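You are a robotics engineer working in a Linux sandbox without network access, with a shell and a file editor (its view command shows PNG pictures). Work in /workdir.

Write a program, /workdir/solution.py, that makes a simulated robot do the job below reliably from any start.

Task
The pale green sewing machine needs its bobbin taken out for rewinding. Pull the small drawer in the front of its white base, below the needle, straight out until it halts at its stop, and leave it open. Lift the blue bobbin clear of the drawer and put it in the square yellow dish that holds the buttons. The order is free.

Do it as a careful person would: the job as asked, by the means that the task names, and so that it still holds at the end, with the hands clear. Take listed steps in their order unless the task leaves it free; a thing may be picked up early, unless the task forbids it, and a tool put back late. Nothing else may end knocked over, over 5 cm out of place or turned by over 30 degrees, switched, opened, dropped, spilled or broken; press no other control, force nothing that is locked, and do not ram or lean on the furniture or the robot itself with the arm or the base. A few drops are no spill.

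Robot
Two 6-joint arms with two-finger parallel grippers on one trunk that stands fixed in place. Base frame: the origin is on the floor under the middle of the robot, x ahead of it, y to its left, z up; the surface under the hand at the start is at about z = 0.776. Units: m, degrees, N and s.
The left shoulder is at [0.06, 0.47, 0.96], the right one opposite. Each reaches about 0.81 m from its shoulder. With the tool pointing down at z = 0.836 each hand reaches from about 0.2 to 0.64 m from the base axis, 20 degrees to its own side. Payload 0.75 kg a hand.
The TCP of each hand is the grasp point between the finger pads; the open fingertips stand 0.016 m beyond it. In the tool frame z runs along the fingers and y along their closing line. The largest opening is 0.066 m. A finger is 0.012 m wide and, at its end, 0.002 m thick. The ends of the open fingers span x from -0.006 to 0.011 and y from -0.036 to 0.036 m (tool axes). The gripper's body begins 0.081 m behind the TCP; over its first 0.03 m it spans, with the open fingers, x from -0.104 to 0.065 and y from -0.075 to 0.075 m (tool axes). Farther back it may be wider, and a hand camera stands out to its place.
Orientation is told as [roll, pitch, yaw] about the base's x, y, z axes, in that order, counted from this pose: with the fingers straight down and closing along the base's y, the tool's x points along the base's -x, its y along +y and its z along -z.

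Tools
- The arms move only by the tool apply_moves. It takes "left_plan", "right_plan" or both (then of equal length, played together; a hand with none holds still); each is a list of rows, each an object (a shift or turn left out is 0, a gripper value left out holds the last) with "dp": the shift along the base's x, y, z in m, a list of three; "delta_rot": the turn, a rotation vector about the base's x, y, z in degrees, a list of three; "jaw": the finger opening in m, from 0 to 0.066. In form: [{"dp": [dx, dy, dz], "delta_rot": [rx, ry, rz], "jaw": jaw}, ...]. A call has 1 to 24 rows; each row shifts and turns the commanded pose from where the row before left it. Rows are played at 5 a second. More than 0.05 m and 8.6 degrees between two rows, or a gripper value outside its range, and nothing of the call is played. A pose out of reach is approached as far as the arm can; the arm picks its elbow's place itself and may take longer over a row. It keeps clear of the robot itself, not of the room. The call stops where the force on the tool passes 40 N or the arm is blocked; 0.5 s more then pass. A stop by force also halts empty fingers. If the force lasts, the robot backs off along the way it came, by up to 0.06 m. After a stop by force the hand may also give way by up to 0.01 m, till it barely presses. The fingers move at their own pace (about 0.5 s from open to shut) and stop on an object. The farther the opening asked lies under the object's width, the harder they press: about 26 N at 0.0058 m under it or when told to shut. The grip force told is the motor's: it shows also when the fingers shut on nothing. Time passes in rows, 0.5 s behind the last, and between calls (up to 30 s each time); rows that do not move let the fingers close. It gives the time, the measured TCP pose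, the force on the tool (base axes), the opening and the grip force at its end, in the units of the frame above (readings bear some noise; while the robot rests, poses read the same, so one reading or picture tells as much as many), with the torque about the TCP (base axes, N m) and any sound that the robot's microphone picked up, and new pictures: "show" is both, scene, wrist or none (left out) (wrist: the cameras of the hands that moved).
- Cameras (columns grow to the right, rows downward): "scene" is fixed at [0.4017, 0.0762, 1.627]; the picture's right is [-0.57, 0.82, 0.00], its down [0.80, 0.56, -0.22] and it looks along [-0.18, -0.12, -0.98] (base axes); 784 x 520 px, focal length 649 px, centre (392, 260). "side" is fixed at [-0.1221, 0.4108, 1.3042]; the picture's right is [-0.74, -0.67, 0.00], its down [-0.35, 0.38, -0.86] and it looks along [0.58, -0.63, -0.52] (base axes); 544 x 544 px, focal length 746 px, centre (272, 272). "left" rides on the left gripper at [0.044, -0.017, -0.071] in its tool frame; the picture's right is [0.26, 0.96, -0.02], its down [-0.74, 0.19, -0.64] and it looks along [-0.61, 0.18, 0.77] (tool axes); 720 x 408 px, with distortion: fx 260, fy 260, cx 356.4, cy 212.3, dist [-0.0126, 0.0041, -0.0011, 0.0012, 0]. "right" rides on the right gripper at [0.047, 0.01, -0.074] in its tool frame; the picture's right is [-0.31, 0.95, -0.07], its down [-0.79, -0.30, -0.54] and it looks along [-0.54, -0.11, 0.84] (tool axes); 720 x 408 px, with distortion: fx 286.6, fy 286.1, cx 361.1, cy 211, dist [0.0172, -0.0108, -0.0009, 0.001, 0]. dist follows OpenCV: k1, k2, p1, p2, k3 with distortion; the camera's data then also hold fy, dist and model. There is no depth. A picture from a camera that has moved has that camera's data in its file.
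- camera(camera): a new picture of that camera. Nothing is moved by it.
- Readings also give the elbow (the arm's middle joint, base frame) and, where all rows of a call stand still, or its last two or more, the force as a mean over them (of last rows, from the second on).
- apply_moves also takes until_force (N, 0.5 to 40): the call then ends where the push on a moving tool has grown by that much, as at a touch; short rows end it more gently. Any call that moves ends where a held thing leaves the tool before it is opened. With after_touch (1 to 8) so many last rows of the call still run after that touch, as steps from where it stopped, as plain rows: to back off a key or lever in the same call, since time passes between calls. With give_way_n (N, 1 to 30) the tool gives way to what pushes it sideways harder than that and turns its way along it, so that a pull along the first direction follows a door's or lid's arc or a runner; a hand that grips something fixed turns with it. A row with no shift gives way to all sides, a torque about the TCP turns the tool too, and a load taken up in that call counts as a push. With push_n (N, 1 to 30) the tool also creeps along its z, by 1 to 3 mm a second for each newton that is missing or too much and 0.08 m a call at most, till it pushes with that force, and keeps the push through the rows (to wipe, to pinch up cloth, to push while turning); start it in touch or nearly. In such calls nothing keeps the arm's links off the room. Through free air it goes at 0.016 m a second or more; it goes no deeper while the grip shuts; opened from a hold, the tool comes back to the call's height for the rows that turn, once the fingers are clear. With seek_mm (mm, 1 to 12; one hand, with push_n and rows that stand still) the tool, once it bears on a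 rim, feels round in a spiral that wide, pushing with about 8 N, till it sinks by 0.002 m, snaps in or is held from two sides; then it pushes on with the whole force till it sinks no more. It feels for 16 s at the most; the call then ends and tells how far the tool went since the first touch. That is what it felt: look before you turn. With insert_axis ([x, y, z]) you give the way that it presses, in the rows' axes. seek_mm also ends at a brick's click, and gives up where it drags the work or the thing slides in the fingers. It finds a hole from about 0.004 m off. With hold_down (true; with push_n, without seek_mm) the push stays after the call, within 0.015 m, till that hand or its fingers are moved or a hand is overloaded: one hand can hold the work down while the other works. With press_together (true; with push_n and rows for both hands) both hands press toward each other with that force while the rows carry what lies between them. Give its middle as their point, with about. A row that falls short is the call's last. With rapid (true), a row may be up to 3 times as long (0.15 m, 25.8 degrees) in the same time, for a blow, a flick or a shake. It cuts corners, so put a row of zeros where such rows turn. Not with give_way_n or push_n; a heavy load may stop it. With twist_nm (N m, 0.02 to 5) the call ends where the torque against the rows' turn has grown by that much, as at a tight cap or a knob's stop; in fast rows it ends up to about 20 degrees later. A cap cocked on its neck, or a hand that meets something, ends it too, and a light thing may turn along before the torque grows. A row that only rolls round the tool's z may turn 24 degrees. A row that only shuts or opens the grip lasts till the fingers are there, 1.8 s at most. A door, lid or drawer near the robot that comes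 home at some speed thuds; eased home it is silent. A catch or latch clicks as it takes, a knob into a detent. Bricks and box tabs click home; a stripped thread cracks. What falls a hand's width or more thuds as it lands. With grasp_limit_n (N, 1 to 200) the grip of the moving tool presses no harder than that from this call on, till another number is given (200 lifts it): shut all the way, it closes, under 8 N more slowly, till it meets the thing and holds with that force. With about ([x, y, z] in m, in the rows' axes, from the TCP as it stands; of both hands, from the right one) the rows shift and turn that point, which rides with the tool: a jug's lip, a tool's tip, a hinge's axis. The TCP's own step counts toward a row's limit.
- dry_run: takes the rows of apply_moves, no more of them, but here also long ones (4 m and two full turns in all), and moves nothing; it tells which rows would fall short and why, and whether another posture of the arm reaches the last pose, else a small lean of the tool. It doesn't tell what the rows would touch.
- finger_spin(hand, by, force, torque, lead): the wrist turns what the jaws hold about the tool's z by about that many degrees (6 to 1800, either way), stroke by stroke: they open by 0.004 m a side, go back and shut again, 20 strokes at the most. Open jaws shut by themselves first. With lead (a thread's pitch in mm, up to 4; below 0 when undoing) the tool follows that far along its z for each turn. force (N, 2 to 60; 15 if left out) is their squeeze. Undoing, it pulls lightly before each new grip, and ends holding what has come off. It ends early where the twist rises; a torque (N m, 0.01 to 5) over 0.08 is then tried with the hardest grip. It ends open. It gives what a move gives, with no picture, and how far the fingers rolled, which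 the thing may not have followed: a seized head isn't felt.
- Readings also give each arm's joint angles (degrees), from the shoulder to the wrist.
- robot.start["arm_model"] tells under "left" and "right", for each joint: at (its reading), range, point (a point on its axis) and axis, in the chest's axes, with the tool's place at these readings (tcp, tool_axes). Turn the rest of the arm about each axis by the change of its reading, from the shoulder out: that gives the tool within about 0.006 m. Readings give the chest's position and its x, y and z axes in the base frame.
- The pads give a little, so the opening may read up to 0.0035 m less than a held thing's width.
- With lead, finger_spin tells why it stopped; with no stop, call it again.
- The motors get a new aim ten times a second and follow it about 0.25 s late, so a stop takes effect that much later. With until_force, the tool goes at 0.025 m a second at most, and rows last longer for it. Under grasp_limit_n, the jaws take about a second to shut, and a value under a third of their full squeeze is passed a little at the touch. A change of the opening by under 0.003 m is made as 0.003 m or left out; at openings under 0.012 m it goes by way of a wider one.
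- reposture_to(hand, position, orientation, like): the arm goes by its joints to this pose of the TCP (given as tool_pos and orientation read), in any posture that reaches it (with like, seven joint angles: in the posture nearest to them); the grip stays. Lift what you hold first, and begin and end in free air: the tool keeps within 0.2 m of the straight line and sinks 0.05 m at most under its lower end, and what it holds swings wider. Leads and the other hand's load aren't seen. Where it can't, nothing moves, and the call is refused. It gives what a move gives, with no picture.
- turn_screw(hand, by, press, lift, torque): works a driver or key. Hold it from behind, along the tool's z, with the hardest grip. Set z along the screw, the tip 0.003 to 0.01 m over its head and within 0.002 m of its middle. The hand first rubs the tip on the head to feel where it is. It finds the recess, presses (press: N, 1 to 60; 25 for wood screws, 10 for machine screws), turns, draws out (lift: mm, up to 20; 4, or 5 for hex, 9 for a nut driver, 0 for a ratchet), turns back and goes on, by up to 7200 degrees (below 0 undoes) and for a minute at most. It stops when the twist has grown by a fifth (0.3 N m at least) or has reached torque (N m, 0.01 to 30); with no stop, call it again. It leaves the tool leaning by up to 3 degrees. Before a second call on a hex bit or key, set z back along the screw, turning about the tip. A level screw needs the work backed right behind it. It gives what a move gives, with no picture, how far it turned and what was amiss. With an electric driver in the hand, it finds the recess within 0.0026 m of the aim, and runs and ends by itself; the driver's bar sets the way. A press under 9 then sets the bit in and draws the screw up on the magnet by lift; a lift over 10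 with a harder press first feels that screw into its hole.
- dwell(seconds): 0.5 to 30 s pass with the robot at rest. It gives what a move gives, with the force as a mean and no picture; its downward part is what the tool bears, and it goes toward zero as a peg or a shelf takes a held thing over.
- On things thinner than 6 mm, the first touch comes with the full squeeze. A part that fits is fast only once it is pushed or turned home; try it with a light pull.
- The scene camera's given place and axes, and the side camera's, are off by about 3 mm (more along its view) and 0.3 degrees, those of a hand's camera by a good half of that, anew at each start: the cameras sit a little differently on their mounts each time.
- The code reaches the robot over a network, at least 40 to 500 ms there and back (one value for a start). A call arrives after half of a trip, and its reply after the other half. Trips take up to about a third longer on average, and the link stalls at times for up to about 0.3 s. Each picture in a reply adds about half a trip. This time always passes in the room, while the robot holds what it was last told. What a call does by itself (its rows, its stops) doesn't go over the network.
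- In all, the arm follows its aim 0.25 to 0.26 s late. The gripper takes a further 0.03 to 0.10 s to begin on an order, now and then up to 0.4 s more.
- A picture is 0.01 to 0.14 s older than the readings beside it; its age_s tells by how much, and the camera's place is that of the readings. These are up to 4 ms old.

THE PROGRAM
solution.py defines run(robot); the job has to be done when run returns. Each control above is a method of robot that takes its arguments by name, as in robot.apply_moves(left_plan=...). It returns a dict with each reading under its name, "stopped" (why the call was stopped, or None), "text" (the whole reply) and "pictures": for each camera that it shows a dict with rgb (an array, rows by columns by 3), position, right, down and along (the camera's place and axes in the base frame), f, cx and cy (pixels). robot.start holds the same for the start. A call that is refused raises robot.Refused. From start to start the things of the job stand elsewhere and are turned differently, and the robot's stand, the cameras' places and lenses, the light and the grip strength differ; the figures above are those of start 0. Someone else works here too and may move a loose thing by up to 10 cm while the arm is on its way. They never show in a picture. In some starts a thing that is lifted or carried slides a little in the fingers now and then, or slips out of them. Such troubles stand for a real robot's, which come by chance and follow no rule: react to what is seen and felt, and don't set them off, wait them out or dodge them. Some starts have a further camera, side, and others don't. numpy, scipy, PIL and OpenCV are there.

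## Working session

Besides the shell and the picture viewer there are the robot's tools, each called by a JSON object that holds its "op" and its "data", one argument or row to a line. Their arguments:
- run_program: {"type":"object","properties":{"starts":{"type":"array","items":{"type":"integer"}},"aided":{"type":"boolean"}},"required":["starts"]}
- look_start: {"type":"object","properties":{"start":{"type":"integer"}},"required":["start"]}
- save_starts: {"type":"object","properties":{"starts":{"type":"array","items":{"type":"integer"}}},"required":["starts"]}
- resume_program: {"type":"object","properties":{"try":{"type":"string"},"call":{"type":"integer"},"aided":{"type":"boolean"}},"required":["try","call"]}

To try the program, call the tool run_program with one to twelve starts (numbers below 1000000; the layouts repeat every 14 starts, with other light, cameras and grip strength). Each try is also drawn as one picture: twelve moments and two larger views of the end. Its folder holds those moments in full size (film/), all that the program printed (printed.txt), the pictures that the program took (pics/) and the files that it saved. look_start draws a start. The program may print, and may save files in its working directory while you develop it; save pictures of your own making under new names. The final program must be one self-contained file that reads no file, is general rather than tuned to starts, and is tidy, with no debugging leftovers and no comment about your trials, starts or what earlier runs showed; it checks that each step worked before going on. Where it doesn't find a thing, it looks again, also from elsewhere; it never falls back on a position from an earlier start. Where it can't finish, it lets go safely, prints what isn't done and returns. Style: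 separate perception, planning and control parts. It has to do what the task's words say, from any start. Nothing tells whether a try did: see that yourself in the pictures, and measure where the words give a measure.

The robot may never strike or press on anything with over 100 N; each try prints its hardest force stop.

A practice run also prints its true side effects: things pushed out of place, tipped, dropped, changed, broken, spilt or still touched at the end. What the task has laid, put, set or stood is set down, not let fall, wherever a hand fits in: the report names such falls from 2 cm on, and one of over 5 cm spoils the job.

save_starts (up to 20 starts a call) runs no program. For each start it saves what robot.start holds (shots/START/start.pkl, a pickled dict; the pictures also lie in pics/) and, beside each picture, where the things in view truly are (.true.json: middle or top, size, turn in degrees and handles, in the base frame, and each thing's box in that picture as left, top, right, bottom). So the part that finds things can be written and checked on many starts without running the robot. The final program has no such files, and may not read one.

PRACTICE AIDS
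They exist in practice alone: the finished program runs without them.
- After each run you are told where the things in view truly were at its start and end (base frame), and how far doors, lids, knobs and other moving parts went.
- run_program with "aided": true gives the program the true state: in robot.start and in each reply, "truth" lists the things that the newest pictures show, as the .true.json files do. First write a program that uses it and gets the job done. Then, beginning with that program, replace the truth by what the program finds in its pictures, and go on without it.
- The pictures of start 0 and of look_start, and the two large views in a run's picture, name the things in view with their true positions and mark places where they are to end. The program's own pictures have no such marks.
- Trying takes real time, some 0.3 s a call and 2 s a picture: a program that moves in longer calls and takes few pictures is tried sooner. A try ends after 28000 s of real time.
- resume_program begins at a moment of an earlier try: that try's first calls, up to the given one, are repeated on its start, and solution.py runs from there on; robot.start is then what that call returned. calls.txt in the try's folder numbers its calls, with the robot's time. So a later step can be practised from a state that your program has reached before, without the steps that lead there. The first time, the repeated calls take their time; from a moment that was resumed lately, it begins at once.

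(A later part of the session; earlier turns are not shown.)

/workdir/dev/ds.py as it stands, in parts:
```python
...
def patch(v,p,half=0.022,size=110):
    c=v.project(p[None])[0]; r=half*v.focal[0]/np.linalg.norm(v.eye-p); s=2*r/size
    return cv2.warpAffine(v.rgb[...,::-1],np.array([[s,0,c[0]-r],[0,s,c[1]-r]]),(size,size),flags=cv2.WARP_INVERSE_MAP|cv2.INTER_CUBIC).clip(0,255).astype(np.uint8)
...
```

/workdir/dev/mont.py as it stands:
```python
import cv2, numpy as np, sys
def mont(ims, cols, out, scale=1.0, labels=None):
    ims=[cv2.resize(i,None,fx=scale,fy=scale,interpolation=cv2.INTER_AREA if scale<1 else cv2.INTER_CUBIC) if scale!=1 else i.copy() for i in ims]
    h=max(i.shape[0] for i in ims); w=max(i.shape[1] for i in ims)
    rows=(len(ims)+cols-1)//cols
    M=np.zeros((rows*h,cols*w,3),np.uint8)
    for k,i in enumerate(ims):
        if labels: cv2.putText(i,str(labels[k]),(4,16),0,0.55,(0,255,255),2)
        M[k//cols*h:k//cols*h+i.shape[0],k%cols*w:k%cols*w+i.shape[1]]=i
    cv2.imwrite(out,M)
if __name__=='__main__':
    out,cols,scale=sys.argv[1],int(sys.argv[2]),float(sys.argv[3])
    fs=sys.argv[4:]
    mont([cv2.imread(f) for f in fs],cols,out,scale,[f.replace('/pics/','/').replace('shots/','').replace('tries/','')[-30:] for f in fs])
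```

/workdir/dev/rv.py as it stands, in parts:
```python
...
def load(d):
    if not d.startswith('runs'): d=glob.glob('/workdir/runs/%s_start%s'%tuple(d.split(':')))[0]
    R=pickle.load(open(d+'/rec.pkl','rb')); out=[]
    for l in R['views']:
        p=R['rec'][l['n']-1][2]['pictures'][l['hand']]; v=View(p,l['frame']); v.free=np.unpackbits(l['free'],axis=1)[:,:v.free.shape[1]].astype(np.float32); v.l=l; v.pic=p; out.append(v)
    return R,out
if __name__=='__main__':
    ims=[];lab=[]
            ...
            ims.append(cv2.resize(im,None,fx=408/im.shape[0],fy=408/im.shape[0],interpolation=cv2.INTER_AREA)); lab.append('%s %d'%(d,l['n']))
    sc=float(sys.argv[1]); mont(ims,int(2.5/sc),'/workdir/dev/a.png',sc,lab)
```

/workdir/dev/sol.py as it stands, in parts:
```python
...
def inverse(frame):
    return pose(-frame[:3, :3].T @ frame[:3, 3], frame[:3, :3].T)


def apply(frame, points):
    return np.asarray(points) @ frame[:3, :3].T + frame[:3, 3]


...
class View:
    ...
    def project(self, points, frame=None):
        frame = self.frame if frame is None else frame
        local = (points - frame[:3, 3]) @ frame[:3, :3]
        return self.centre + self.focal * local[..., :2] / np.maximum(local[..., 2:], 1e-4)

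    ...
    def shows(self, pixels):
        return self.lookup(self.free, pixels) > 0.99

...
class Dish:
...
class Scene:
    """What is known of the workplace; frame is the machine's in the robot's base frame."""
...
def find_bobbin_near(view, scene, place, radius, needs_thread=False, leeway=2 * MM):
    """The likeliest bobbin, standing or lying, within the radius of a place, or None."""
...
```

{"op": "run_program", "data": {
  "starts": [8,9,12],
  "aided": true
}}

```text
start 8: the program ran to its end; ended at 829 s after 285 calls; force stops 0; side effects: under bobbin tipped; picture: runs/020_start8/film.png
truly, at the start (base frame, m): sewing machine bobbin drawer middle [0.507, 0.084, 0.792], slid to 0.0 (shut 0.0, open 0.055); fitted bobbin middle [0.528, 0.093, 0.793], turned 126.0 degrees; button saucer top [0.43, -0.138, 0.776], turned -176.0 degrees; sewing machine start button middle [0.543, -0.159, 0.872], slid to -0.0 (shut 0.0, open 0.003); sewing machine power switch middle [0.54, -0.215, 0.869], turned to -0.0 degrees (shut 0.0, open 36.0); sewing button middle [0.408, -0.163, 0.778], turned -176.0 degrees; sewing button middle [0.404, -0.114, 0.778], turned -176.0 degrees; button saucer middle [0.43, -0.138, 0.782], turned -176.0 degrees; sewing button middle [0.456, -0.162, 0.778], turned -176.0 degrees; sewing button middle [0.454, -0.113, 0.778], turned -176.0 degrees; sewing machine bobbin winder middle [0.614, -0.169, 1.049], slid to 0.0 (shut 0.0, open 0.02); sewing machine hand wheel middle [0.613, -0.253, 0.982], turned to 0.0 degrees (shut 0.0, open 360.0); sewing machine middle [0.592, -0.035, 0.914], turned -86.0 degrees; thread spool middle [0.46, -0.356, 0.793], turned 94.0 degrees; sewing machine needle bar middle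 [0.578, 0.088, 0.889], slid to -0.0 (shut 0.0, open 0.012); sewing machine presser foot middle [0.596, 0.132, 0.889], slid to 0.0 (shut 0.0, open 0.012)
truly, at the end (base frame, m): sewing machine bobbin drawer middle [0.452, 0.08, 0.792], slid to 0.055 (shut 0.0, open 0.055); fitted bobbin middle [0.429, -0.137, 0.782], turned -116.0 degrees; button saucer top [0.431, -0.137, 0.776], turned -176.0 degrees; thread spool middle [0.46, -0.356, 0.793], turned 94.0 degrees; denim patch middle [0.458, 0.318, 0.774], its own corners [[0.54, 0.26, 0.775], [0.514, 0.396, 0.774], [0.379, 0.374, 0.774], [0.404, 0.24, 0.775]], 100% lying open; empty bobbin middle [0.484, -0.414, 0.778], turned 94.0 degrees; handkerchief middle [0.474, 0.53, 0.773], its own corners [[0.573, 0.426, 0.774], [0.579, 0.624, 0.773], [0.38, 0.63, 0.774], [0.375, 0.433, 0.775]], 100% lying open; sewing machine hand wheel middle [0.613, -0.253, 0.982], turned to -0.0 degrees (shut 0.0, open 360.0); sewing machine power switch middle [0.54, -0.215, 0.869], turned to -0.0 degrees (shut 0.0, open 36.0); sewing button middle [0.409, -0.162, 0.778], turned -176.0 degrees; sewing machine presser foot middle [0.596, 0.132, 0.889], slid to 0.0 (shut 0.0, open 0.012); sewing machine start button middle [0.543, -0.159, 0.872], slid to -0.0 (shut 0.0, open 0.003); water distiller start button middle [0.515, -0.778, 0.875], slid to -0.0 (shut 0.0, open 0.003); sewing button middle [0.458, -0.161, 0.778], turned -176.0 degrees; sewing machine bobbin winder middle [0.614, -0.169, 1.049], slid to 0.0 (shut 0.0, open 0.02); sewing machine needle bar middle [0.578, 0.088, 0.889], slid to -0.0 (shut 0.0, open 0.012)
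truly, parts that move: sewing machine bobbin drawer slides from 0 (shut) to 55 (open) mm: 0 at the start, 0 to 55 on the way, 55 at the end; sewing machine start button slides from 0 (shut) to 3 (open) mm: -0 at the start, -0 to -0 on the way, -0 at the end; sewing machine power switch turns from 0 (shut) to 36 (open) degrees: -0 at the start, -0 to -0 on the way, -0 at the end; sewing machine bobbin winder slides from 0 (shut) to 20 (open) mm: 0 at the start, 0 to 0 on the way, 0 at the end; sewing machine hand wheel turns from 0 (shut) to 360 (open) degrees: 0 at the start, 0 to 0 on the way, -0 at the end; sewing machine needle bar slides from 0 (shut) to 12 (open) mm: -0 at the start, -0 to -0 on the way, -0 at the end; sewing machine presser foot slides from 0 (shut) to 12 (open) mm: 0 at the start, 0 to 0 on the way, 0 at the end; water distiller start button slides from 0 (shut) to 3 (open) mm: -0 at the start, -0 to -0 on the way, -0 at the end
Setback: test drop
Setback: the bobbin was not found
Setback: the bobbin was lost from sight
Setback: the bobbin was lost from sight
Setback: the bobbin was lost from sight
Done: the drawer is open to its stop and the bobbin lies in the dish.

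start 9: the program ran to its end; ended at 1340 s after 422 calls; force stops 0; side effects: fitted bobbin was let fall 4 cm into its place; picture: runs/020_start9/film.png
truly, at the start (base frame, m): sewing machine bobbin drawer middle [0.484, 0.081, 0.792], slid to 0.0 (shut 0.0, open 0.055); fitted bobbin middle [0.486, 0.08, 0.793], turned -83.0 degrees; button saucer top [0.38, -0.114, 0.776], turned -105.0 degrees; sewing machine presser foot middle [0.572, 0.131, 0.889], slid to 0.0 (shut 0.0, open 0.012); sewing machine start button middle [0.524, -0.161, 0.873], slid to -0.0 (shut 0.0, open 0.003); sewing button middle [0.347, -0.131, 0.778], turned -105.0 degrees; sewing machine bobbin winder middle [0.595, -0.17, 1.05], slid to 0.0 (shut 0.0, open 0.02); button saucer middle [0.38, -0.114, 0.782], turned -105.0 degrees; sewing button middle [0.363, -0.081, 0.778], turned -105.0 degrees; sewing button middle [0.397, -0.145, 0.778], turned -105.0 degrees; sewing machine power switch middle [0.521, -0.217, 0.869], turned to -0.0 degrees (shut 0.0, open 36.0); denim patch middle [0.43, 0.314, 0.774], its own corners [[0.513, 0.258, 0.775], [0.485, 0.393, 0.774], [0.35, 0.369, 0.774], [0.378, 0.235, 0.775]], 100% lying open; sewing button middle [0.413, -0.096, 0.778], turned -105.0 degrees; sewing machine middle [0.571, -0.036, 0.915], turned -85.0 degrees; sewing machine hand wheel middle [0.596, -0.254, 0.983], turned to 0.0 degrees (shut 0.0, open 360.0); thread spool middle [0.444, -0.359, 0.787], turned 95.0 degrees
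truly, at the end (base frame, m): sewing machine bobbin drawer middle [0.429, 0.076, 0.792], slid to 0.0549 (shut 0.0, open 0.055); fitted bobbin middle [0.453, 0.036, 0.778], turned -89.0 degrees; button saucer top [0.38, -0.114, 0.776], turned -105.0 degrees; denim patch middle [0.43, 0.314, 0.774], its own corners [[0.513, 0.258, 0.775], [0.485, 0.393, 0.774], [0.35, 0.369, 0.774], [0.378, 0.235, 0.775]], 100% lying open; thread spool middle [0.444, -0.359, 0.787], turned 95.0 degrees; empty bobbin middle [0.47, -0.417, 0.778], turned 95.0 degrees; handkerchief middle [0.442, 0.527, 0.773], its own corners [[0.544, 0.425, 0.775], [0.545, 0.622, 0.773], [0.347, 0.625, 0.775], [0.345, 0.428, 0.775]], 100% lying open; sewing machine hand wheel middle [0.596, -0.254, 0.983], turned to -0.0 degrees (shut 0.0, open 360.0); sewing machine power switch middle [0.521, -0.217, 0.869], turned to -0.0 degrees (shut 0.0, open 36.0); sewing machine presser foot middle [0.572, 0.131, 0.889], slid to 0.0 (shut 0.0, open 0.012); sewing machine start button middle [0.524, -0.161, 0.873], slid to -0.0 (shut 0.0, open 0.003); sewing machine needle bar middle [0.555, 0.087, 0.89], slid to -0.0 (shut 0.0, open 0.012); sewing machine bobbin winder middle [0.595, -0.17, 1.05], slid to 0.0 (shut 0.0, open 0.02); sewing button middle [0.397, -0.145, 0.778], turned -105.0 degrees; sewing button middle [0.347, -0.131, 0.778], turned -105.0 degrees; water distiller start button middle [0.508, -0.78, 0.876], slid to -0.0 (shut 0.0, open 0.003)
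truly, parts that move: sewing machine bobbin drawer slides from 0 (shut) to 55 (open) mm: 0 at the start, 0 to 55 on the way, 54.9 at the end; sewing machine presser foot slides from 0 (shut) to 12 (open) mm: 0 at the start, 0 to 0 on the way, 0 at the end; sewing machine start button slides from 0 (shut) to 3 (open) mm: -0 at the start, -0 to -0 on the way, -0 at the end; sewing machine bobbin winder slides from 0 (shut) to 20 (open) mm: 0 at the start, 0 to 0 on the way, 0 at the end; sewing machine power switch turns from 0 (shut) to 36 (open) degrees: -0 at the start, -0 to -0 on the way, -0 at the end; sewing machine hand wheel turns from 0 (shut) to 360 (open) degrees: 0 at the start, 0 to 0 on the way, -0 at the end; sewing machine needle bar slides from 0 (shut) to 12 (open) mm: -0 at the start, -0 to -0 on the way, -0 at the end; purple buttons drawer slides from 0 (shut) to 115 (open) mm: 0 at the start, 0 to 0 on the way, 0 at the end
Setback: test drop
Setback: the bobbin was not found
Setback: the bobbin was lost from sight
Setback: the bobbin was lost from sight
Setback: the bobbin was not found
Setback: the bobbin was not found
Not done: the bobbin is not in the dish.

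start 12: the program ran to its end; ended at 773 s after 286 calls; force stops 0; side effects: under bobbin tipped; picture: runs/020_start12/film.png
truly, at the start (base frame, m): sewing machine bobbin drawer middle [0.512, -0.062, 0.798], slid to 0.0 (shut 0.0, open 0.055); button saucer top [0.409, -0.21, 0.781], turned 159.0 degrees; sewing machine bobbin winder middle [0.614, -0.317, 1.055], slid to 0.0 (shut 0.0, open 0.02); sewing machine hand wheel middle [0.612, -0.401, 0.988], turned to 0.0 degrees (shut 0.0, open 360.0); sewing machine power switch middle [0.539, -0.361, 0.874], turned to -0.0 degrees (shut 0.0, open 36.0); sewing machine start button middle [0.544, -0.306, 0.878], slid to -0.0 (shut 0.0, open 0.003); denim patch middle [0.467, 0.173, 0.779], its own corners [[0.548, 0.113, 0.781], [0.525, 0.249, 0.78], [0.389, 0.23, 0.78], [0.412, 0.095, 0.78]], 100% lying open; sewing machine middle [0.595, -0.183, 0.92], turned -87.0 degrees; sewing button middle [0.423, -0.244, 0.783], turned 159.0 degrees; sewing button middle [0.377, -0.224, 0.783], turned 159.0 degrees; sewing machine presser foot middle [0.602, -0.016, 0.895], slid to 0.0 (shut 0.0, open 0.012); button saucer middle [0.409, -0.21, 0.787], turned 159.0 degrees; sewing machine needle bar middle [0.584, -0.059, 0.895], slid to -0.0 (shut 0.0, open 0.012); sewing button middle [0.442, -0.197, 0.783], turned 159.0 degrees; sewing button middle [0.395, -0.176, 0.783], turned 159.0 degrees; thread spool middle [0.457, -0.501, 0.791], turned 67.0 degrees
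truly, at the end (base frame, m): sewing machine bobbin drawer middle [0.458, -0.065, 0.798], slid to 0.0548 (shut 0.0, open 0.055); fitted bobbin middle [0.473, -0.102, 0.787], turned -175.0 degrees; button saucer top [0.409, -0.21, 0.781], turned 159.0 degrees; thread spool middle [0.457, -0.501, 0.791], turned 67.0 degrees; denim patch middle [0.467, 0.173, 0.779], its own corners [[0.548, 0.113, 0.781], [0.525, 0.249, 0.78], [0.389, 0.23, 0.78], [0.412, 0.095, 0.78]], 100% lying open; handkerchief middle [0.487, 0.384, 0.778], its own corners [[0.585, 0.279, 0.78], [0.594, 0.476, 0.779], [0.396, 0.486, 0.78], [0.387, 0.289, 0.78]], 100% lying open; sewing machine power switch middle [0.539, -0.361, 0.874], turned to -0.0 degrees (shut 0.0, open 36.0); sewing machine start button middle [0.544, -0.306, 0.878], slid to -0.0 (shut 0.0, open 0.003); sewing machine presser foot middle [0.602, -0.016, 0.895], slid to 0.0 (shut 0.0, open 0.012); sewing machine bobbin winder middle [0.614, -0.317, 1.055], slid to 0.0 (shut 0.0, open 0.02); sewing machine needle bar middle [0.584, -0.059, 0.895], slid to -0.0 (shut 0.0, open 0.012)
truly, parts that move: sewing machine bobbin drawer slides from 0 (shut) to 55 (open) mm: 0 at the start, 0 to 55 on the way, 54.8 at the end; sewing machine bobbin winder slides from 0 (shut) to 20 (open) mm: 0 at the start, 0 to 0 on the way, 0 at the end; sewing machine hand wheel turns from 0 (shut) to 360 (open) degrees: 0 at the start, 0 to 0 on the way, 0 at the end; sewing machine power switch turns from 0 (shut) to 36 (open) degrees: -0 at the start, -0 to -0 on the way, -0 at the end; sewing machine start button slides from 0 (shut) to 3 (open) mm: -0 at the start, -0 to -0 on the way, -0 at the end; sewing machine presser foot slides from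 0 (shut) to 12 (open) mm: 0 at the start, 0 to 0 on the way, 0 at the end; sewing machine needle bar slides from 0 (shut) to 12 (open) mm: -0 at the start, -0 to -0 on the way, -0 at the end; water distiller start button slides from 0 (shut) to 3 (open) mm: -0 at the start, -0 to -0 on the way, -0 at the end
Setback: test drop
Setback: the bobbin was lost from sight
Setback: the bobbin was lost from sight
Setback: the bobbin was lost from sight
Setback: the bobbin was lost from sight
Setback: the bobbin was lost from sight
Setback: the bobbin was lost from sight
Setback: the bobbin was lost from sight
Setback: the bobbin was lost from sight
Setback: the bobbin was lost from sight
Setback: the bobbin was lost from sight
Setback: the bobbin was lost from sight
Setback: the bobbin was lost from sight
Setback: the bobbin was lost from sight
Setback: the bobbin was lost from sight
Setback: the bobbin was lost from sight
Setback: the bobbin was lost from sight
Setback: the bobbin was lost from sight
Not done: the bobbin is not in the dish.
```

```bash
cd /workdir/dev; cat > corner.py <<'EOF'
"""corner.py RUN:START from to : patches round the true bobbin, with the finding"""
from rv import *; from ds import patch
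def cases(d,a=0,b=9999):
    R,V=load(d); M=R['M']; iM=inverse(M)
    for v in V:
        l=v.l
        if not a<=l['n']<=b or l['hand'][0] not in 'lr': continue
        T={t['name']:t for t in R['rec'][l['n']-1][2]['truth'] if 'centre' in t}
        if 'fitted bobbin' not in T: continue
        p=apply(iM,T['fitted bobbin']['centre']); S=Scene(M,l['e'],l['dish'] and Dish(*l['dish']))
        if v.shows(v.project(p[None]))[0] and np.linalg.norm(v.eye-p)<.26: yield v,S,p,T['fitted bobbin'].get('tilt') or 0
if __name__=='__main__':
    ims=[];lab=[]
    for a in sys.argv[1:]:
        d,f,t=a.split(',')
        for v,S,p,tilt in list(cases(d,int(f),int(t)))[:20]:
            b=find_bobbin_near(v,S,p,.012,True); b2=find_bobbin_near(v,S,p,.012,False,.008)
            ims.append(patch(v,p,.028,160)); lab.append('%d%s %s %s'%(v.l['n'],'' if np.allclose(v.frame,v.l['exp']) else '*',*[x and '%s%.0f'%('ul'[not x.upright],x.certainty*100) or '-' for x in(b,b2)]))
    mont(ims,10,'/workdir/dev/a.png',1,lab)
EOF
python corner.py 020:9,52,260 020:12,58,110 020:8,52,240
```

```text
(no output)
```

View /workdir/dev/a.png

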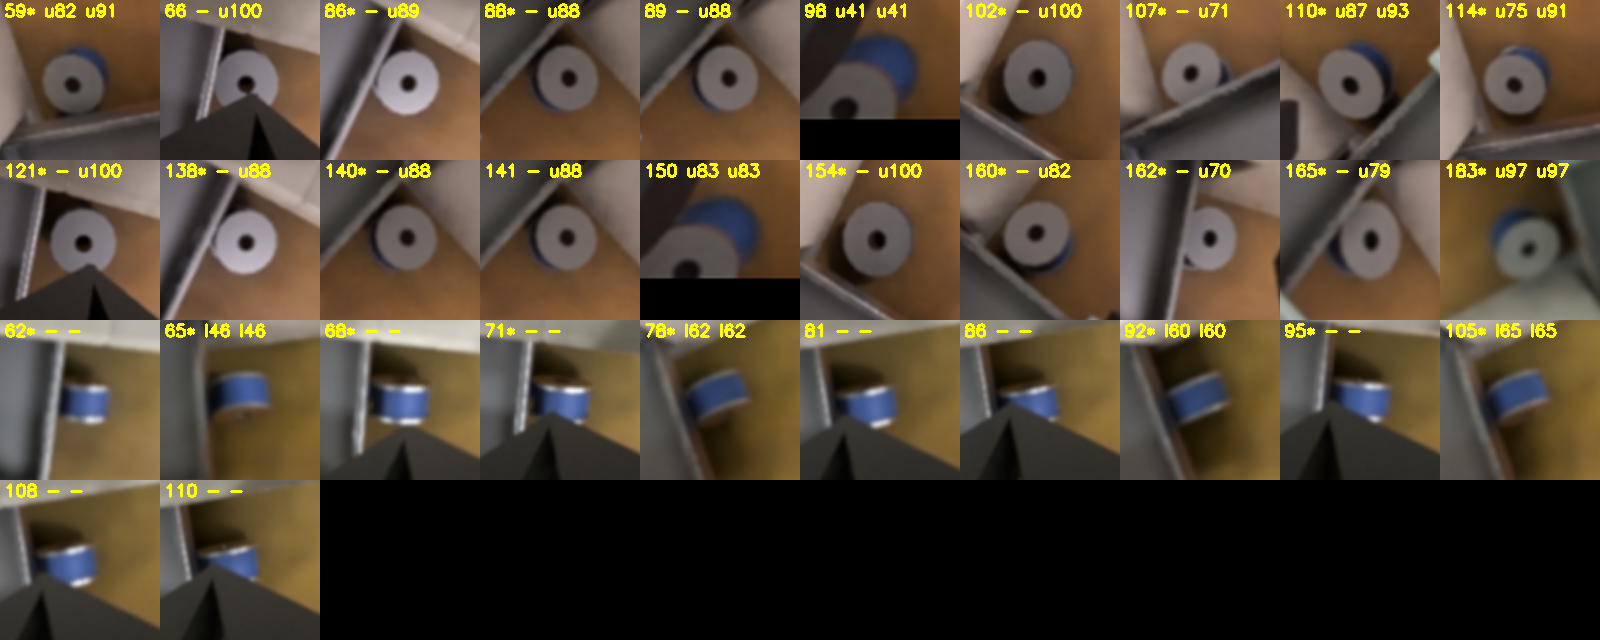

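```bash
cd /workdir/dev && wc -l src/*.py && cat src/80_job.py
```

```text
  201 src/00_head.py
  225 src/10_view.py
  186 src/20_machine.py
  118 src/30_dish.py
  176 src/40_bobbin.py
  157 src/50_kin.py
  316 src/60_plan.py
  246 src/70_arm.py
  500 src/80_job.py
 2125 total


# --------------------------------------------------------------------------------------
# The job
# --------------------------------------------------------------------------------------

CLEAR_HEIGHT = 65 * MM
CARRY_HEIGHT = 40 * MM
STOP_TOLERANCE = 0.8 * MM
PINCH_FORCE = 7
SURE = 0.47
INTO_DRAWER = Sighting(grid(mm(-42, -25, -8), mm(-14, 14), mm(27)), 155 * MM, 25 * DEG)


def onto_table(place, distance, finger_height=70 * MM):
    points = place * [1, 1, 0] + UP * 8 * MM + circle(4) * 10 * MM
    return Sighting(points, distance, 42 * DEG, finger_height)


class Crew:
    """Both hands and the fixed cameras: which hand works, and what is found by looking."""

    def __init__(self, robot):
        self.robot = robot
        pictures = robot.start["pictures"]
        self.fixed_cameras = [name for name in ("scene", "side") if name in pictures]
        self.arms = [Arm(robot, name) for name in ("left", "right")]
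        self.mounts = [calibrate_mount(pictures[arm.name], arm.tool, arm.jaw) for arm in self.arms]
        self.first_views = [self.without_arms(pictures[name]) for name in self.fixed_cameras]
        self.machine = locate_machine(self.first_views)
        self.scene, self.hands, self.hand = None, [], None

    def park(self, arm, room=0.2):
        """Draws a hand back and swings it aside, out of the way of cameras and other hand."""
        side = np.sign(arm.kinematics.shoulder[1])
        edge = 0.25 if self.machine is None else side * (self.machine[1, 3] + BASE[int(side > 0), 1])
        place = np.array([0.29, side * np.clip(edge + room, 0.14, 0.8), 1.05])
        back = np.array([min(place[0] - arm.tool[0, 3], 0), 0, max(1.0 - arm.tool[2, 3], 0)])
        arm.urge(back, rows=3 + int(np.linalg.norm(back) / (20 * MM)))
        arm.reposture(pose(place, POINTING_DOWN))

    def dismiss(self):
        if self.hand:
            self.hand.rise(CLEAR_HEIGHT)
            self.park(self.hand.arm)
            self.hand = None

    def employ(self, hand):
        """Makes this the working hand; if it can see the drawer, it takes its bearings there."""
        if hand is not self.hand:
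            self.dismiss()
            self.hand = hand
            front = Sighting(grid(mm(-30) - self.scene.extension, mm(-20, 20), mm(30)), 0.19, 25 * DEG)
            if hand.planner.viewpoint(hand.tool, front) is not None:
                self.look_at_drawer(front)

    def without_arms(self, picture, frame=np.eye(4)):
        """The picture as a view posed in a frame, with the arms left out."""
        view = View(picture, inverse(frame) @ camera_pose(picture))
        for hull in (hull for arm in self.arms for hull in arm.hulls()):
            view.mask_out(hull, camera_pose(picture))
        return view

    def fixed_views(self, frame=np.eye(4)):
        return [self.without_arms(take_picture(self.robot, name), frame) for name in self.fixed_cameras]

    def survey(self):
        """Finds the machine, with the arms moved aside in one way after another."""
        self.dismiss()
        views, self.first_views = self.first_views, []
        for attempt, room in enumerate((0.2, 0.0, 0.4, -0.25)):
            for arm in self.arms:
                self.park(arm, room)
                if attempt:
                    picture = take_picture(self.robot, arm.name)
                    views.append(View(picture, camera_pose(picture)))
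            views += self.fixed_views()
            machine = locate_machine(views)
            if machine is not None:
                self.machine, self.scene = machine, Scene(machine)
                self.hands = [Hand(*parts, self.scene) for parts in zip(self.arms, self.mounts)]
                return
        raise NotFound("the sewing machine was not found")

    def look(self, sighting, earlier=()):
        """The view of a hand that can have this sighting, if possible the working one; or None."""
        busy = self.hand and self.hand.load
        for hand in [self.hand] if busy else sorted(self.hands, key=lambda h: h is not self.hand):
            if hand.planner.viewpoint(hand.tool, sighting) is not None:
                self.employ(hand)
                hand.travel(hand.planner.viewpoint(hand.tool, sighting, earlier), JAW_OPEN)
                return hand.picture()
        return None

    def look_at_drawer(self, sighting, earlier=()):
        """A view in which the hand has found the drawer."""
        eyes = list(earlier)
        for _ in range(3):
            view = self.look(sighting, eyes)
            if view is None:
                break
            if self.hand.take_bearings(view, drawer_moved=True):
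                return view
            self.hand.last_fix = None
            eyes.append(view.eye)
        self.scene = None
        raise Trouble("the drawer is not where it was expected")

    def look_at_table(self, sighting, earlier=()):
        """A view of a place on the table, or None; notes the dish if that shows in it."""
        view = self.look(sighting, earlier)
        if view:
            self.hand.take_bearings(view)
            self.scene.dish = find_dish(view, self.scene.dish) or self.scene.dish
        return view

    def sweep(self, start):
        """Views of the table before and beside the machine, beginning near a place."""
        places = np.vstack([grid(mm(-70), mm(-400, -250, -100, 100, 250), [0]), mm(90, 190, 0)])
        for place in sorted(places, key=lambda place: np.linalg.norm(place - start)):
            view = self.look_at_table(onto_table(place, 0.24, 95 * MM))
            if view:
                yield view

    def find_dish(self):
        """Looks for the dish from where the hand is, with the fixed cameras, and then all over."""
        scene, known = self.scene, self.scene.dish
        scene.dish = (self.hand and find_dish(self.hand.picture(), known)
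                      or surest(find_dish(view, known) for view in self.fixed_views(scene.frame)))
        views = self.sweep(self.hand.place if self.hand else mm(0, -200, 0))
        while scene.dish is None:
            if next(views, None) is None:
                raise NotFound("the dish was not found")

    def bobbin_in_tray(self):
        eyes = []
        for _ in range(3):
            view = self.look_at_drawer(INTO_DRAWER, eyes)
            bobbin = find_bobbin_near(view, self.scene, mm(-24, 0, 0), 24 * MM)
            if bobbin and bobbin.certainty > 0.52 - 0.08 * len(eyes):
                return bobbin
            eyes.append(view.eye)
        return None

    def bobbin_in_dish(self):
        eyes = []
        for _ in range(3):
            view = self.look_at_table(onto_table(self.scene.dish.middle, 0.16, 55 * MM), eyes)
            if view is None:
                break
            bobbin = find_bobbin_near(view, self.scene, self.scene.dish.middle, 60 * MM)
            if bobbin and bobbin.certainty > SURE and self.scene.in_dish(bobbin.middle):
                return bobbin
            eyes.append(view.eye)
        return None

    def bobbin_at(self, place, earlier=()):
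        """The bobbin, if a close look shows it near that place."""
        eyes = list(earlier)
        for _ in range(2):
            view = self.look_at_table(onto_table(place, 0.185), eyes)
            if view is None:
                break
            bobbin = find_bobbin_near(view, self.scene, place, 35 * MM, needs_thread=True)
            if bobbin and bobbin.certainty > SURE:
                return bobbin
            eyes.append(view.eye)
        return None

    def bobbin_among(self, views):
        """The first suspect in these views that turns out to be the bobbin, or None."""
        cleared = []
        for view in filter(None, views):
            for suspect in suspect_bobbins(view, self.scene)[:3]:
                if all(np.linalg.norm(suspect.middle - place) > 25 * MM for place in cleared):
                    cleared.append(suspect.middle)
                    bobbin = self.bobbin_at(suspect.middle, [view.eye])
                    if bobbin:
                        return bobbin
        return None

    def find_bobbin(self, last_place):
        """Looks for the bobbin where it was last, in the drawer, in the dish and then all over."""
        def nearby():
            return self.bobbin_at(last_place) or self.bobbin_among([self.hand and self.hand.picture()])

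        def from_afar():
            return self.bobbin_among(self.fixed_views(self.scene.frame))

        def all_over():
            return self.bobbin_among(self.sweep(last_place))

        likeliest = (self.bobbin_in_tray if self.scene.in_tray(last_place) else
                     self.bobbin_in_dish if self.scene.in_dish(last_place) else nearby)
        for search in dict.fromkeys([likeliest, nearby, from_afar, self.bobbin_in_dish,
                                     self.bobbin_in_tray, all_over]):
            bobbin = search()
            if bobbin:
                return bobbin
        raise NotFound("the bobbin was not found")


class Job:
    """The steps of the task, each checked and, where it went wrong, taken again."""

    MOST_STEPS = 60
    MOST_SETBACKS = 18
    MOST_RIGHTINGS = 4

    def __init__(self, robot):
        self.crew = Crew(robot)
        self.stop = None
        self.pulls = []
        self.bobbin_place = drawn(TRAY_INSIDE, DRAWER_TRAVEL).mean(0)
        self.drags = self.rightings = 0
        self.grip_lift = 0.0
        self.bobbin_placed = self.finished = False

    def perform(self):
        setbacks = 0
        for _ in range(self.MOST_STEPS):
            try:
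                self.next_step()()
            except Trouble as trouble:
                print(f"Setback: {trouble}")
                setbacks += trouble.weight
                self.attempt(self.recover)
            if self.finished or setbacks >= self.MOST_SETBACKS:
                break

    def next_step(self):
        crew = self.crew
        if crew.scene is None:
            return self.survey
        if self.stop is None:
            return self.open_drawer
        if crew.scene.dish is None:
            return crew.find_dish
        if crew.hand and crew.hand.load:
            return self.deliver_bobbin
        return self.finish if self.bobbin_placed else self.fetch_bobbin

    @staticmethod
    def attempt(step):
        try:
            step()
        except Trouble as trouble:
            print(f"Setback: {trouble}")

    def recover(self):
        """Stops pushing and, unless the bobbin is still held, lets go and backs away."""
        hand = self.crew.hand
        if hand is None:
            return
        hand.arm.slacken()
        if hand.load and hand.arm.jaw < BOBBIN_HEIGHT - 4 * MM:
            hand.load, self.bobbin_place = None, hand.place
        if not hand.load:
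            hand.arm.open_by(7 * MM)
        hand.rise(CARRY_HEIGHT if hand.load else CLEAR_HEIGHT)
        hand.arm.reposture(hand.arm.tool)

    def wind_up(self):
        """Sets down what is still held, takes the hand away and tells what isn't done."""
        hand = self.crew.hand
        if hand and hand.load:
            below = hand.scene.relief(hand.place + grid(*[np.arange(-20, 21) * MM] * 2, [0])).max()
            self.attempt(lambda: hand.touch_down(raised(hand.tool, below - hand.tip_height)))
            self.attempt(self.let_go)
        self.attempt(self.crew.dismiss)
        if self.stop is None:
            print("Not done: the drawer is not open to its stop.")
        if not self.bobbin_placed:
            print("Not done: the bobbin is not in the dish.")
        if self.finished:
            print("Done: the drawer is open to its stop and the bobbin lies in the dish.")

    def survey(self):
        crew = self.crew
        crew.survey()
        crew.scene.dish = surest(map(find_dish, crew.fixed_views(crew.scene.frame)))
        crew.scene.extension = self.pulls[-1] if self.pulls else 0.0

    def check_drawer(self, tolerance):
        if self.crew.scene.extension < self.stop - tolerance:
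            self.stop, self.pulls = None, []
            raise Trouble("the drawer has slid back from its stop")

    def finish(self):
        self.crew.look_at_drawer(INTO_DRAWER)
        self.check_drawer(STOP_TOLERANCE)
        self.finished = True

    # ---- the drawer

    def drawer_hand(self):
        """The hand best placed for the handle and, after it, for the bobbin."""
        scene = self.crew.scene
        opened = Scene(scene.frame, DRAWER_TRAVEL, scene.dish)
        typical = Bobbin(drawn(TRAY_INSIDE, DRAWER_TRAVEL).mean(0) * [1, 1, 0] + UP * 21 * MM, UP)

        def merit(hand):
            planner = Planner(hand.arm.kinematics, hand.bearing, hand.mount, opened)
            return (max(hand.planner.handle_grip(False).merit, hand.planner.handle_grip(True).merit - 20)
                    + max(planner.bobbin_grip(typical, hand.tool).merit, -30))

        return max(self.crew.hands, key=merit)

    def open_drawer(self):
        crew = self.crew
        crew.employ(self.drawer_hand())
        hand = crew.hand
        short_pulls = sum(reached < DRAWER_TRAVEL - 4 * MM for reached in self.pulls)
        grips = [hand.planner.handle_grip(by_its_bar=(short_pulls + n) % 2) for n in (0, 1)]
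        grip = next((grip for grip in grips if grip.tool is not None), None)
        if grip is None:
            raise Trouble("the handle is out of reach")
        self.take_handle(grip)
        self.pulls.append(crew.scene.extension)
        try:
            halted = self.pull_handle()
        except Stopped:
            halted = True
            self.recover()
        crew.look_at_drawer(INTO_DRAWER)
        reached = self.pulls[-1] = crew.scene.extension
        stays_there = halted and sum(abs(reached - other) < MM for other in self.pulls) >= 3
        if reached < DRAWER_TRAVEL - (10 * MM if stays_there else STOP_TOLERANCE):
            raise Trouble("the drawer is short of its stop")
        self.stop = min(reached, DRAWER_TRAVEL)

    def take_handle(self, grip):
        hand = self.crew.hand
        hand.travel(shifted(grip.tool, mm(-20, 0, 45)), grip.jaw)
        for offset in (mm(-8, 0, 18), mm(0, 0, 0)):
            if not hand.take_bearings(hand.picture()):
                self.crew.look_at_drawer(INTO_DRAWER)
                raise Trouble("the handle was lost from sight")
            hand.settle(shifted(grip.tool, offset))
        if abs(hand.arm.shut() - grip.width + MM) > 3.5 * MM:
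            raise Trouble("the fingers missed the handle")

    def pull_handle(self):
        """Pulls the drawer out and lets go of it; True if it was felt to halt."""
        hand, scene = self.crew.hand, self.crew.scene
        stop = shifted(hand.tool, OUTWARD * (DRAWER_TRAVEL - scene.extension))
        hand.go(shifted(hand.tool, OUTWARD * max(hand.miss(stop)[0] - 4 * MM, 2 * MM)), 5 * MM, free=False)
        halted = hand.feel_along(OUTWARD * 1.6 * MM, stop, 24)
        scene.extension = DRAWER_TRAVEL - max(hand.miss(stop)[0], 0)
        hand.arm.slacken()
        hand.arm.open_by(12 * MM)
        hand.go(shifted(hand.tool, mm(-6, 0, 25)), free=False)
        hand.rise(CLEAR_HEIGHT)
        return halted

    # ---- the bobbin

    def fetch_bobbin(self):
        crew = self.crew
        bobbin = crew.find_bobbin(self.bobbin_place)
        self.bobbin_place = bobbin.middle
        if crew.scene.in_dish(bobbin.middle):
            self.bobbin_placed = bobbin.upright or self.rightings == self.MOST_RIGHTINGS
            self.rightings += 1
            if self.bobbin_placed:
                return
        if crew.scene.in_tray(bobbin.middle):
            self.check_drawer(6 * MM)
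        crew.employ(max(crew.hands, key=lambda hand: 3 * (hand is crew.hand)
                        + hand.planner.bobbin_grip(bobbin, hand.tool).merit))
        grip = crew.hand.planner.bobbin_grip(bobbin, crew.hand.tool)
        if grip.tool is None:
            raise Trouble("the bobbin is out of reach")
        if grip.width:
            grip.tool = raised(grip.tool, self.grip_lift)
            self.enclose(grip, bobbin)
            self.pick_up(grip, bobbin)
        else:
            self.rake_out(grip, bobbin)

    def aim(self, grip, bobbin, aimed_before):
        """Moves the grip and the bobbin to where the hand now sees the latter; False if it can't."""
        hand, scene = self.crew.hand, self.crew.scene
        in_tray = scene.in_tray(bobbin.middle)
        view = hand.picture()
        steady = hand.take_bearings(view) and in_tray
        close = steady or aimed_before
        seen = find_bobbin_near(view, scene, bobbin.middle, (6 if close else 20) * MM,
                                leeway=(2 if steady else 8) * MM)
        if seen and seen.upright == bobbin.upright:
            shift = (seen.middle - bobbin.middle) * (ramp(seen.certainty, 0.25, 0.55) if close else 1)
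            grip.tool, bobbin.middle = shifted(grip.tool, shift), bobbin.middle + shift
            return True
        return steady

    def approach(self, grip, bobbin, heights):
        """Comes down to these heights over the grip, aiming anew before each."""
        hand = self.crew.hand
        hand.travel(raised(grip.tool, 45 * MM), grip.jaw)
        aimed = []
        for height in heights:
            aimed.append(self.aim(grip, bobbin, any(aimed)))
            if aimed[-2:] == [False, False]:
                raise Trouble("the bobbin was lost from sight")
            hand.settle(raised(grip.tool, height), 0.9 * MM)

    def rake_out(self, rake, bobbin):
        hand = self.crew.hand
        shift = hand.planner.way_out(bobbin)
        self.approach(rake, bobbin, mm(24, 12))
        hand.touch_down(rake.tool)
        hand.go(shifted(hand.tool, shift - UP * 4 * MM), 2 * MM, free=False)
        self.let_go()

    def enclose(self, grip, bobbin):
        """Lowers the open fingers to both sides of the bobbin."""
        hand = self.crew.hand
        self.approach(grip, bobbin, mm(24, 12, 11))
        if not self.crew.scene.in_tray(bobbin.middle):
            # Away from the drawer the height is found by touch, and the fingers kept just above it.
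            hand.touch_down(grip.tool)
            hand.bearing.fix(raised(hand.tool, -hand.miss(grip.tool)[2] - 1.2 * MM), hand.arm.tool)
            self.aim(grip, bobbin, True)
            hand.settle(raised(grip.tool, 7 * MM))
        hand.descend(grip.tool)

    def pick_up(self, grip, bobbin):
        """Lifts the enclosed bobbin; if only its top can be held, draws it to a better place."""
        hand, scene = self.crew.hand, self.crew.scene
        excess = hand.arm.shut(PINCH_FORCE) - grip.width
        if not -3.5 * MM < excess < 2.2 * MM:
            # Too wide, the fingers have a wall too; too narrow, they passed over the bobbin.
            self.grip_lift = np.clip(self.grip_lift + np.sign(excess) * 1.5 * MM, -3 * MM, 3 * MM)
            raise Trouble("the fingers missed the bobbin")
        shallow = bite(hand.tool[None], bobbin, grip.width)[0] < 5.5 * MM
        if shallow and scene.in_tray(bobbin.middle) and self.drags < 2:
            self.drags += 1
            self.tug(hand.planner.seat(grip, bobbin) + UP * 3 * MM)
            self.let_go()
            return
        self.drags, self.grip_lift = 0, 0.0
        hand.arm.shut()
        load = Bobbin(apply(inverse(hand.tool), bobbin.middle) * [1, 0, 1],
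                      bobbin.axis @ hand.tool[:3, :3])
        clear_of_base = OUTWARD * max(BOBBIN_RADIUS + 6 * MM - box_distance(bobbin.middle, BASE), 0)
        lifted = shifted(hand.tool, clear_of_base + UP * (CARRY_HEIGHT - scene.floor(bobbin.middle)))
        self.tug(clear_of_base + UP * 14 * MM)
        hand.load = load
        hand.settle(lifted, 2.5 * MM)

    def tug(self, shift):
        """Moves the gripped bobbin a short way, unless it won't come along."""
        hand = self.crew.hand
        start, length = hand.tool, np.linalg.norm(shift)
        for share in np.linspace(0, 1, 2 + int(np.linalg.norm(shift[:2]) / (8 * MM)))[1:]:
            goal = shifted(start, share * shift)
            hand.go(goal, 4 * MM, free=False)
            if hand.miss(goal) @ shift / length < -5 * MM - 3 * MM * shift[2] / length:
                raise Trouble("the fingers hold something that is stuck")

    def let_go(self):
        hand = self.crew.hand
        hand.arm.slacken()
        hand.load, self.bobbin_place = None, hand.place
        hand.arm.open_by(7 * MM)
        hand.rise(CLEAR_HEIGHT - 15 * MM)

    def carry_over(self, spots):
        """Brings the bobbin over the first spot in reach, else over a stopover on the table.

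        Gives the pose that sets it down there.
        """
        hand = self.crew.hand
        for place in [*spots, *hand.planner.stopovers()]:
            release = hand.planner.release_pose(hand.tool, hand.load, place)
            if release is not None:
                hand.travel(raised(release, CARRY_HEIGHT - place[2]))
                if hand.arm.jaw < BOBBIN_HEIGHT - 4 * MM:
                    raise Trouble("the bobbin is no longer held")
                return release
        raise Trouble("there is nowhere to set the bobbin down")

    def deliver_bobbin(self):
        """Sets the bobbin into the dish, or where the other hand can take it on from."""
        crew = self.crew
        spot = crew.scene.dish.free_spot
        self.carry_over([spot])
        crew.find_dish()
        shift = crew.scene.dish.free_spot - spot
        if np.linalg.norm(shift) < 20 * MM:
            crew.hand.touch_down(self.carry_over([spot + 0.6 * shift, spot]))
            self.let_go()


def run(robot):
    job = Job(robot)
    try:
        job.perform()
    finally:
        job.wind_up()
```

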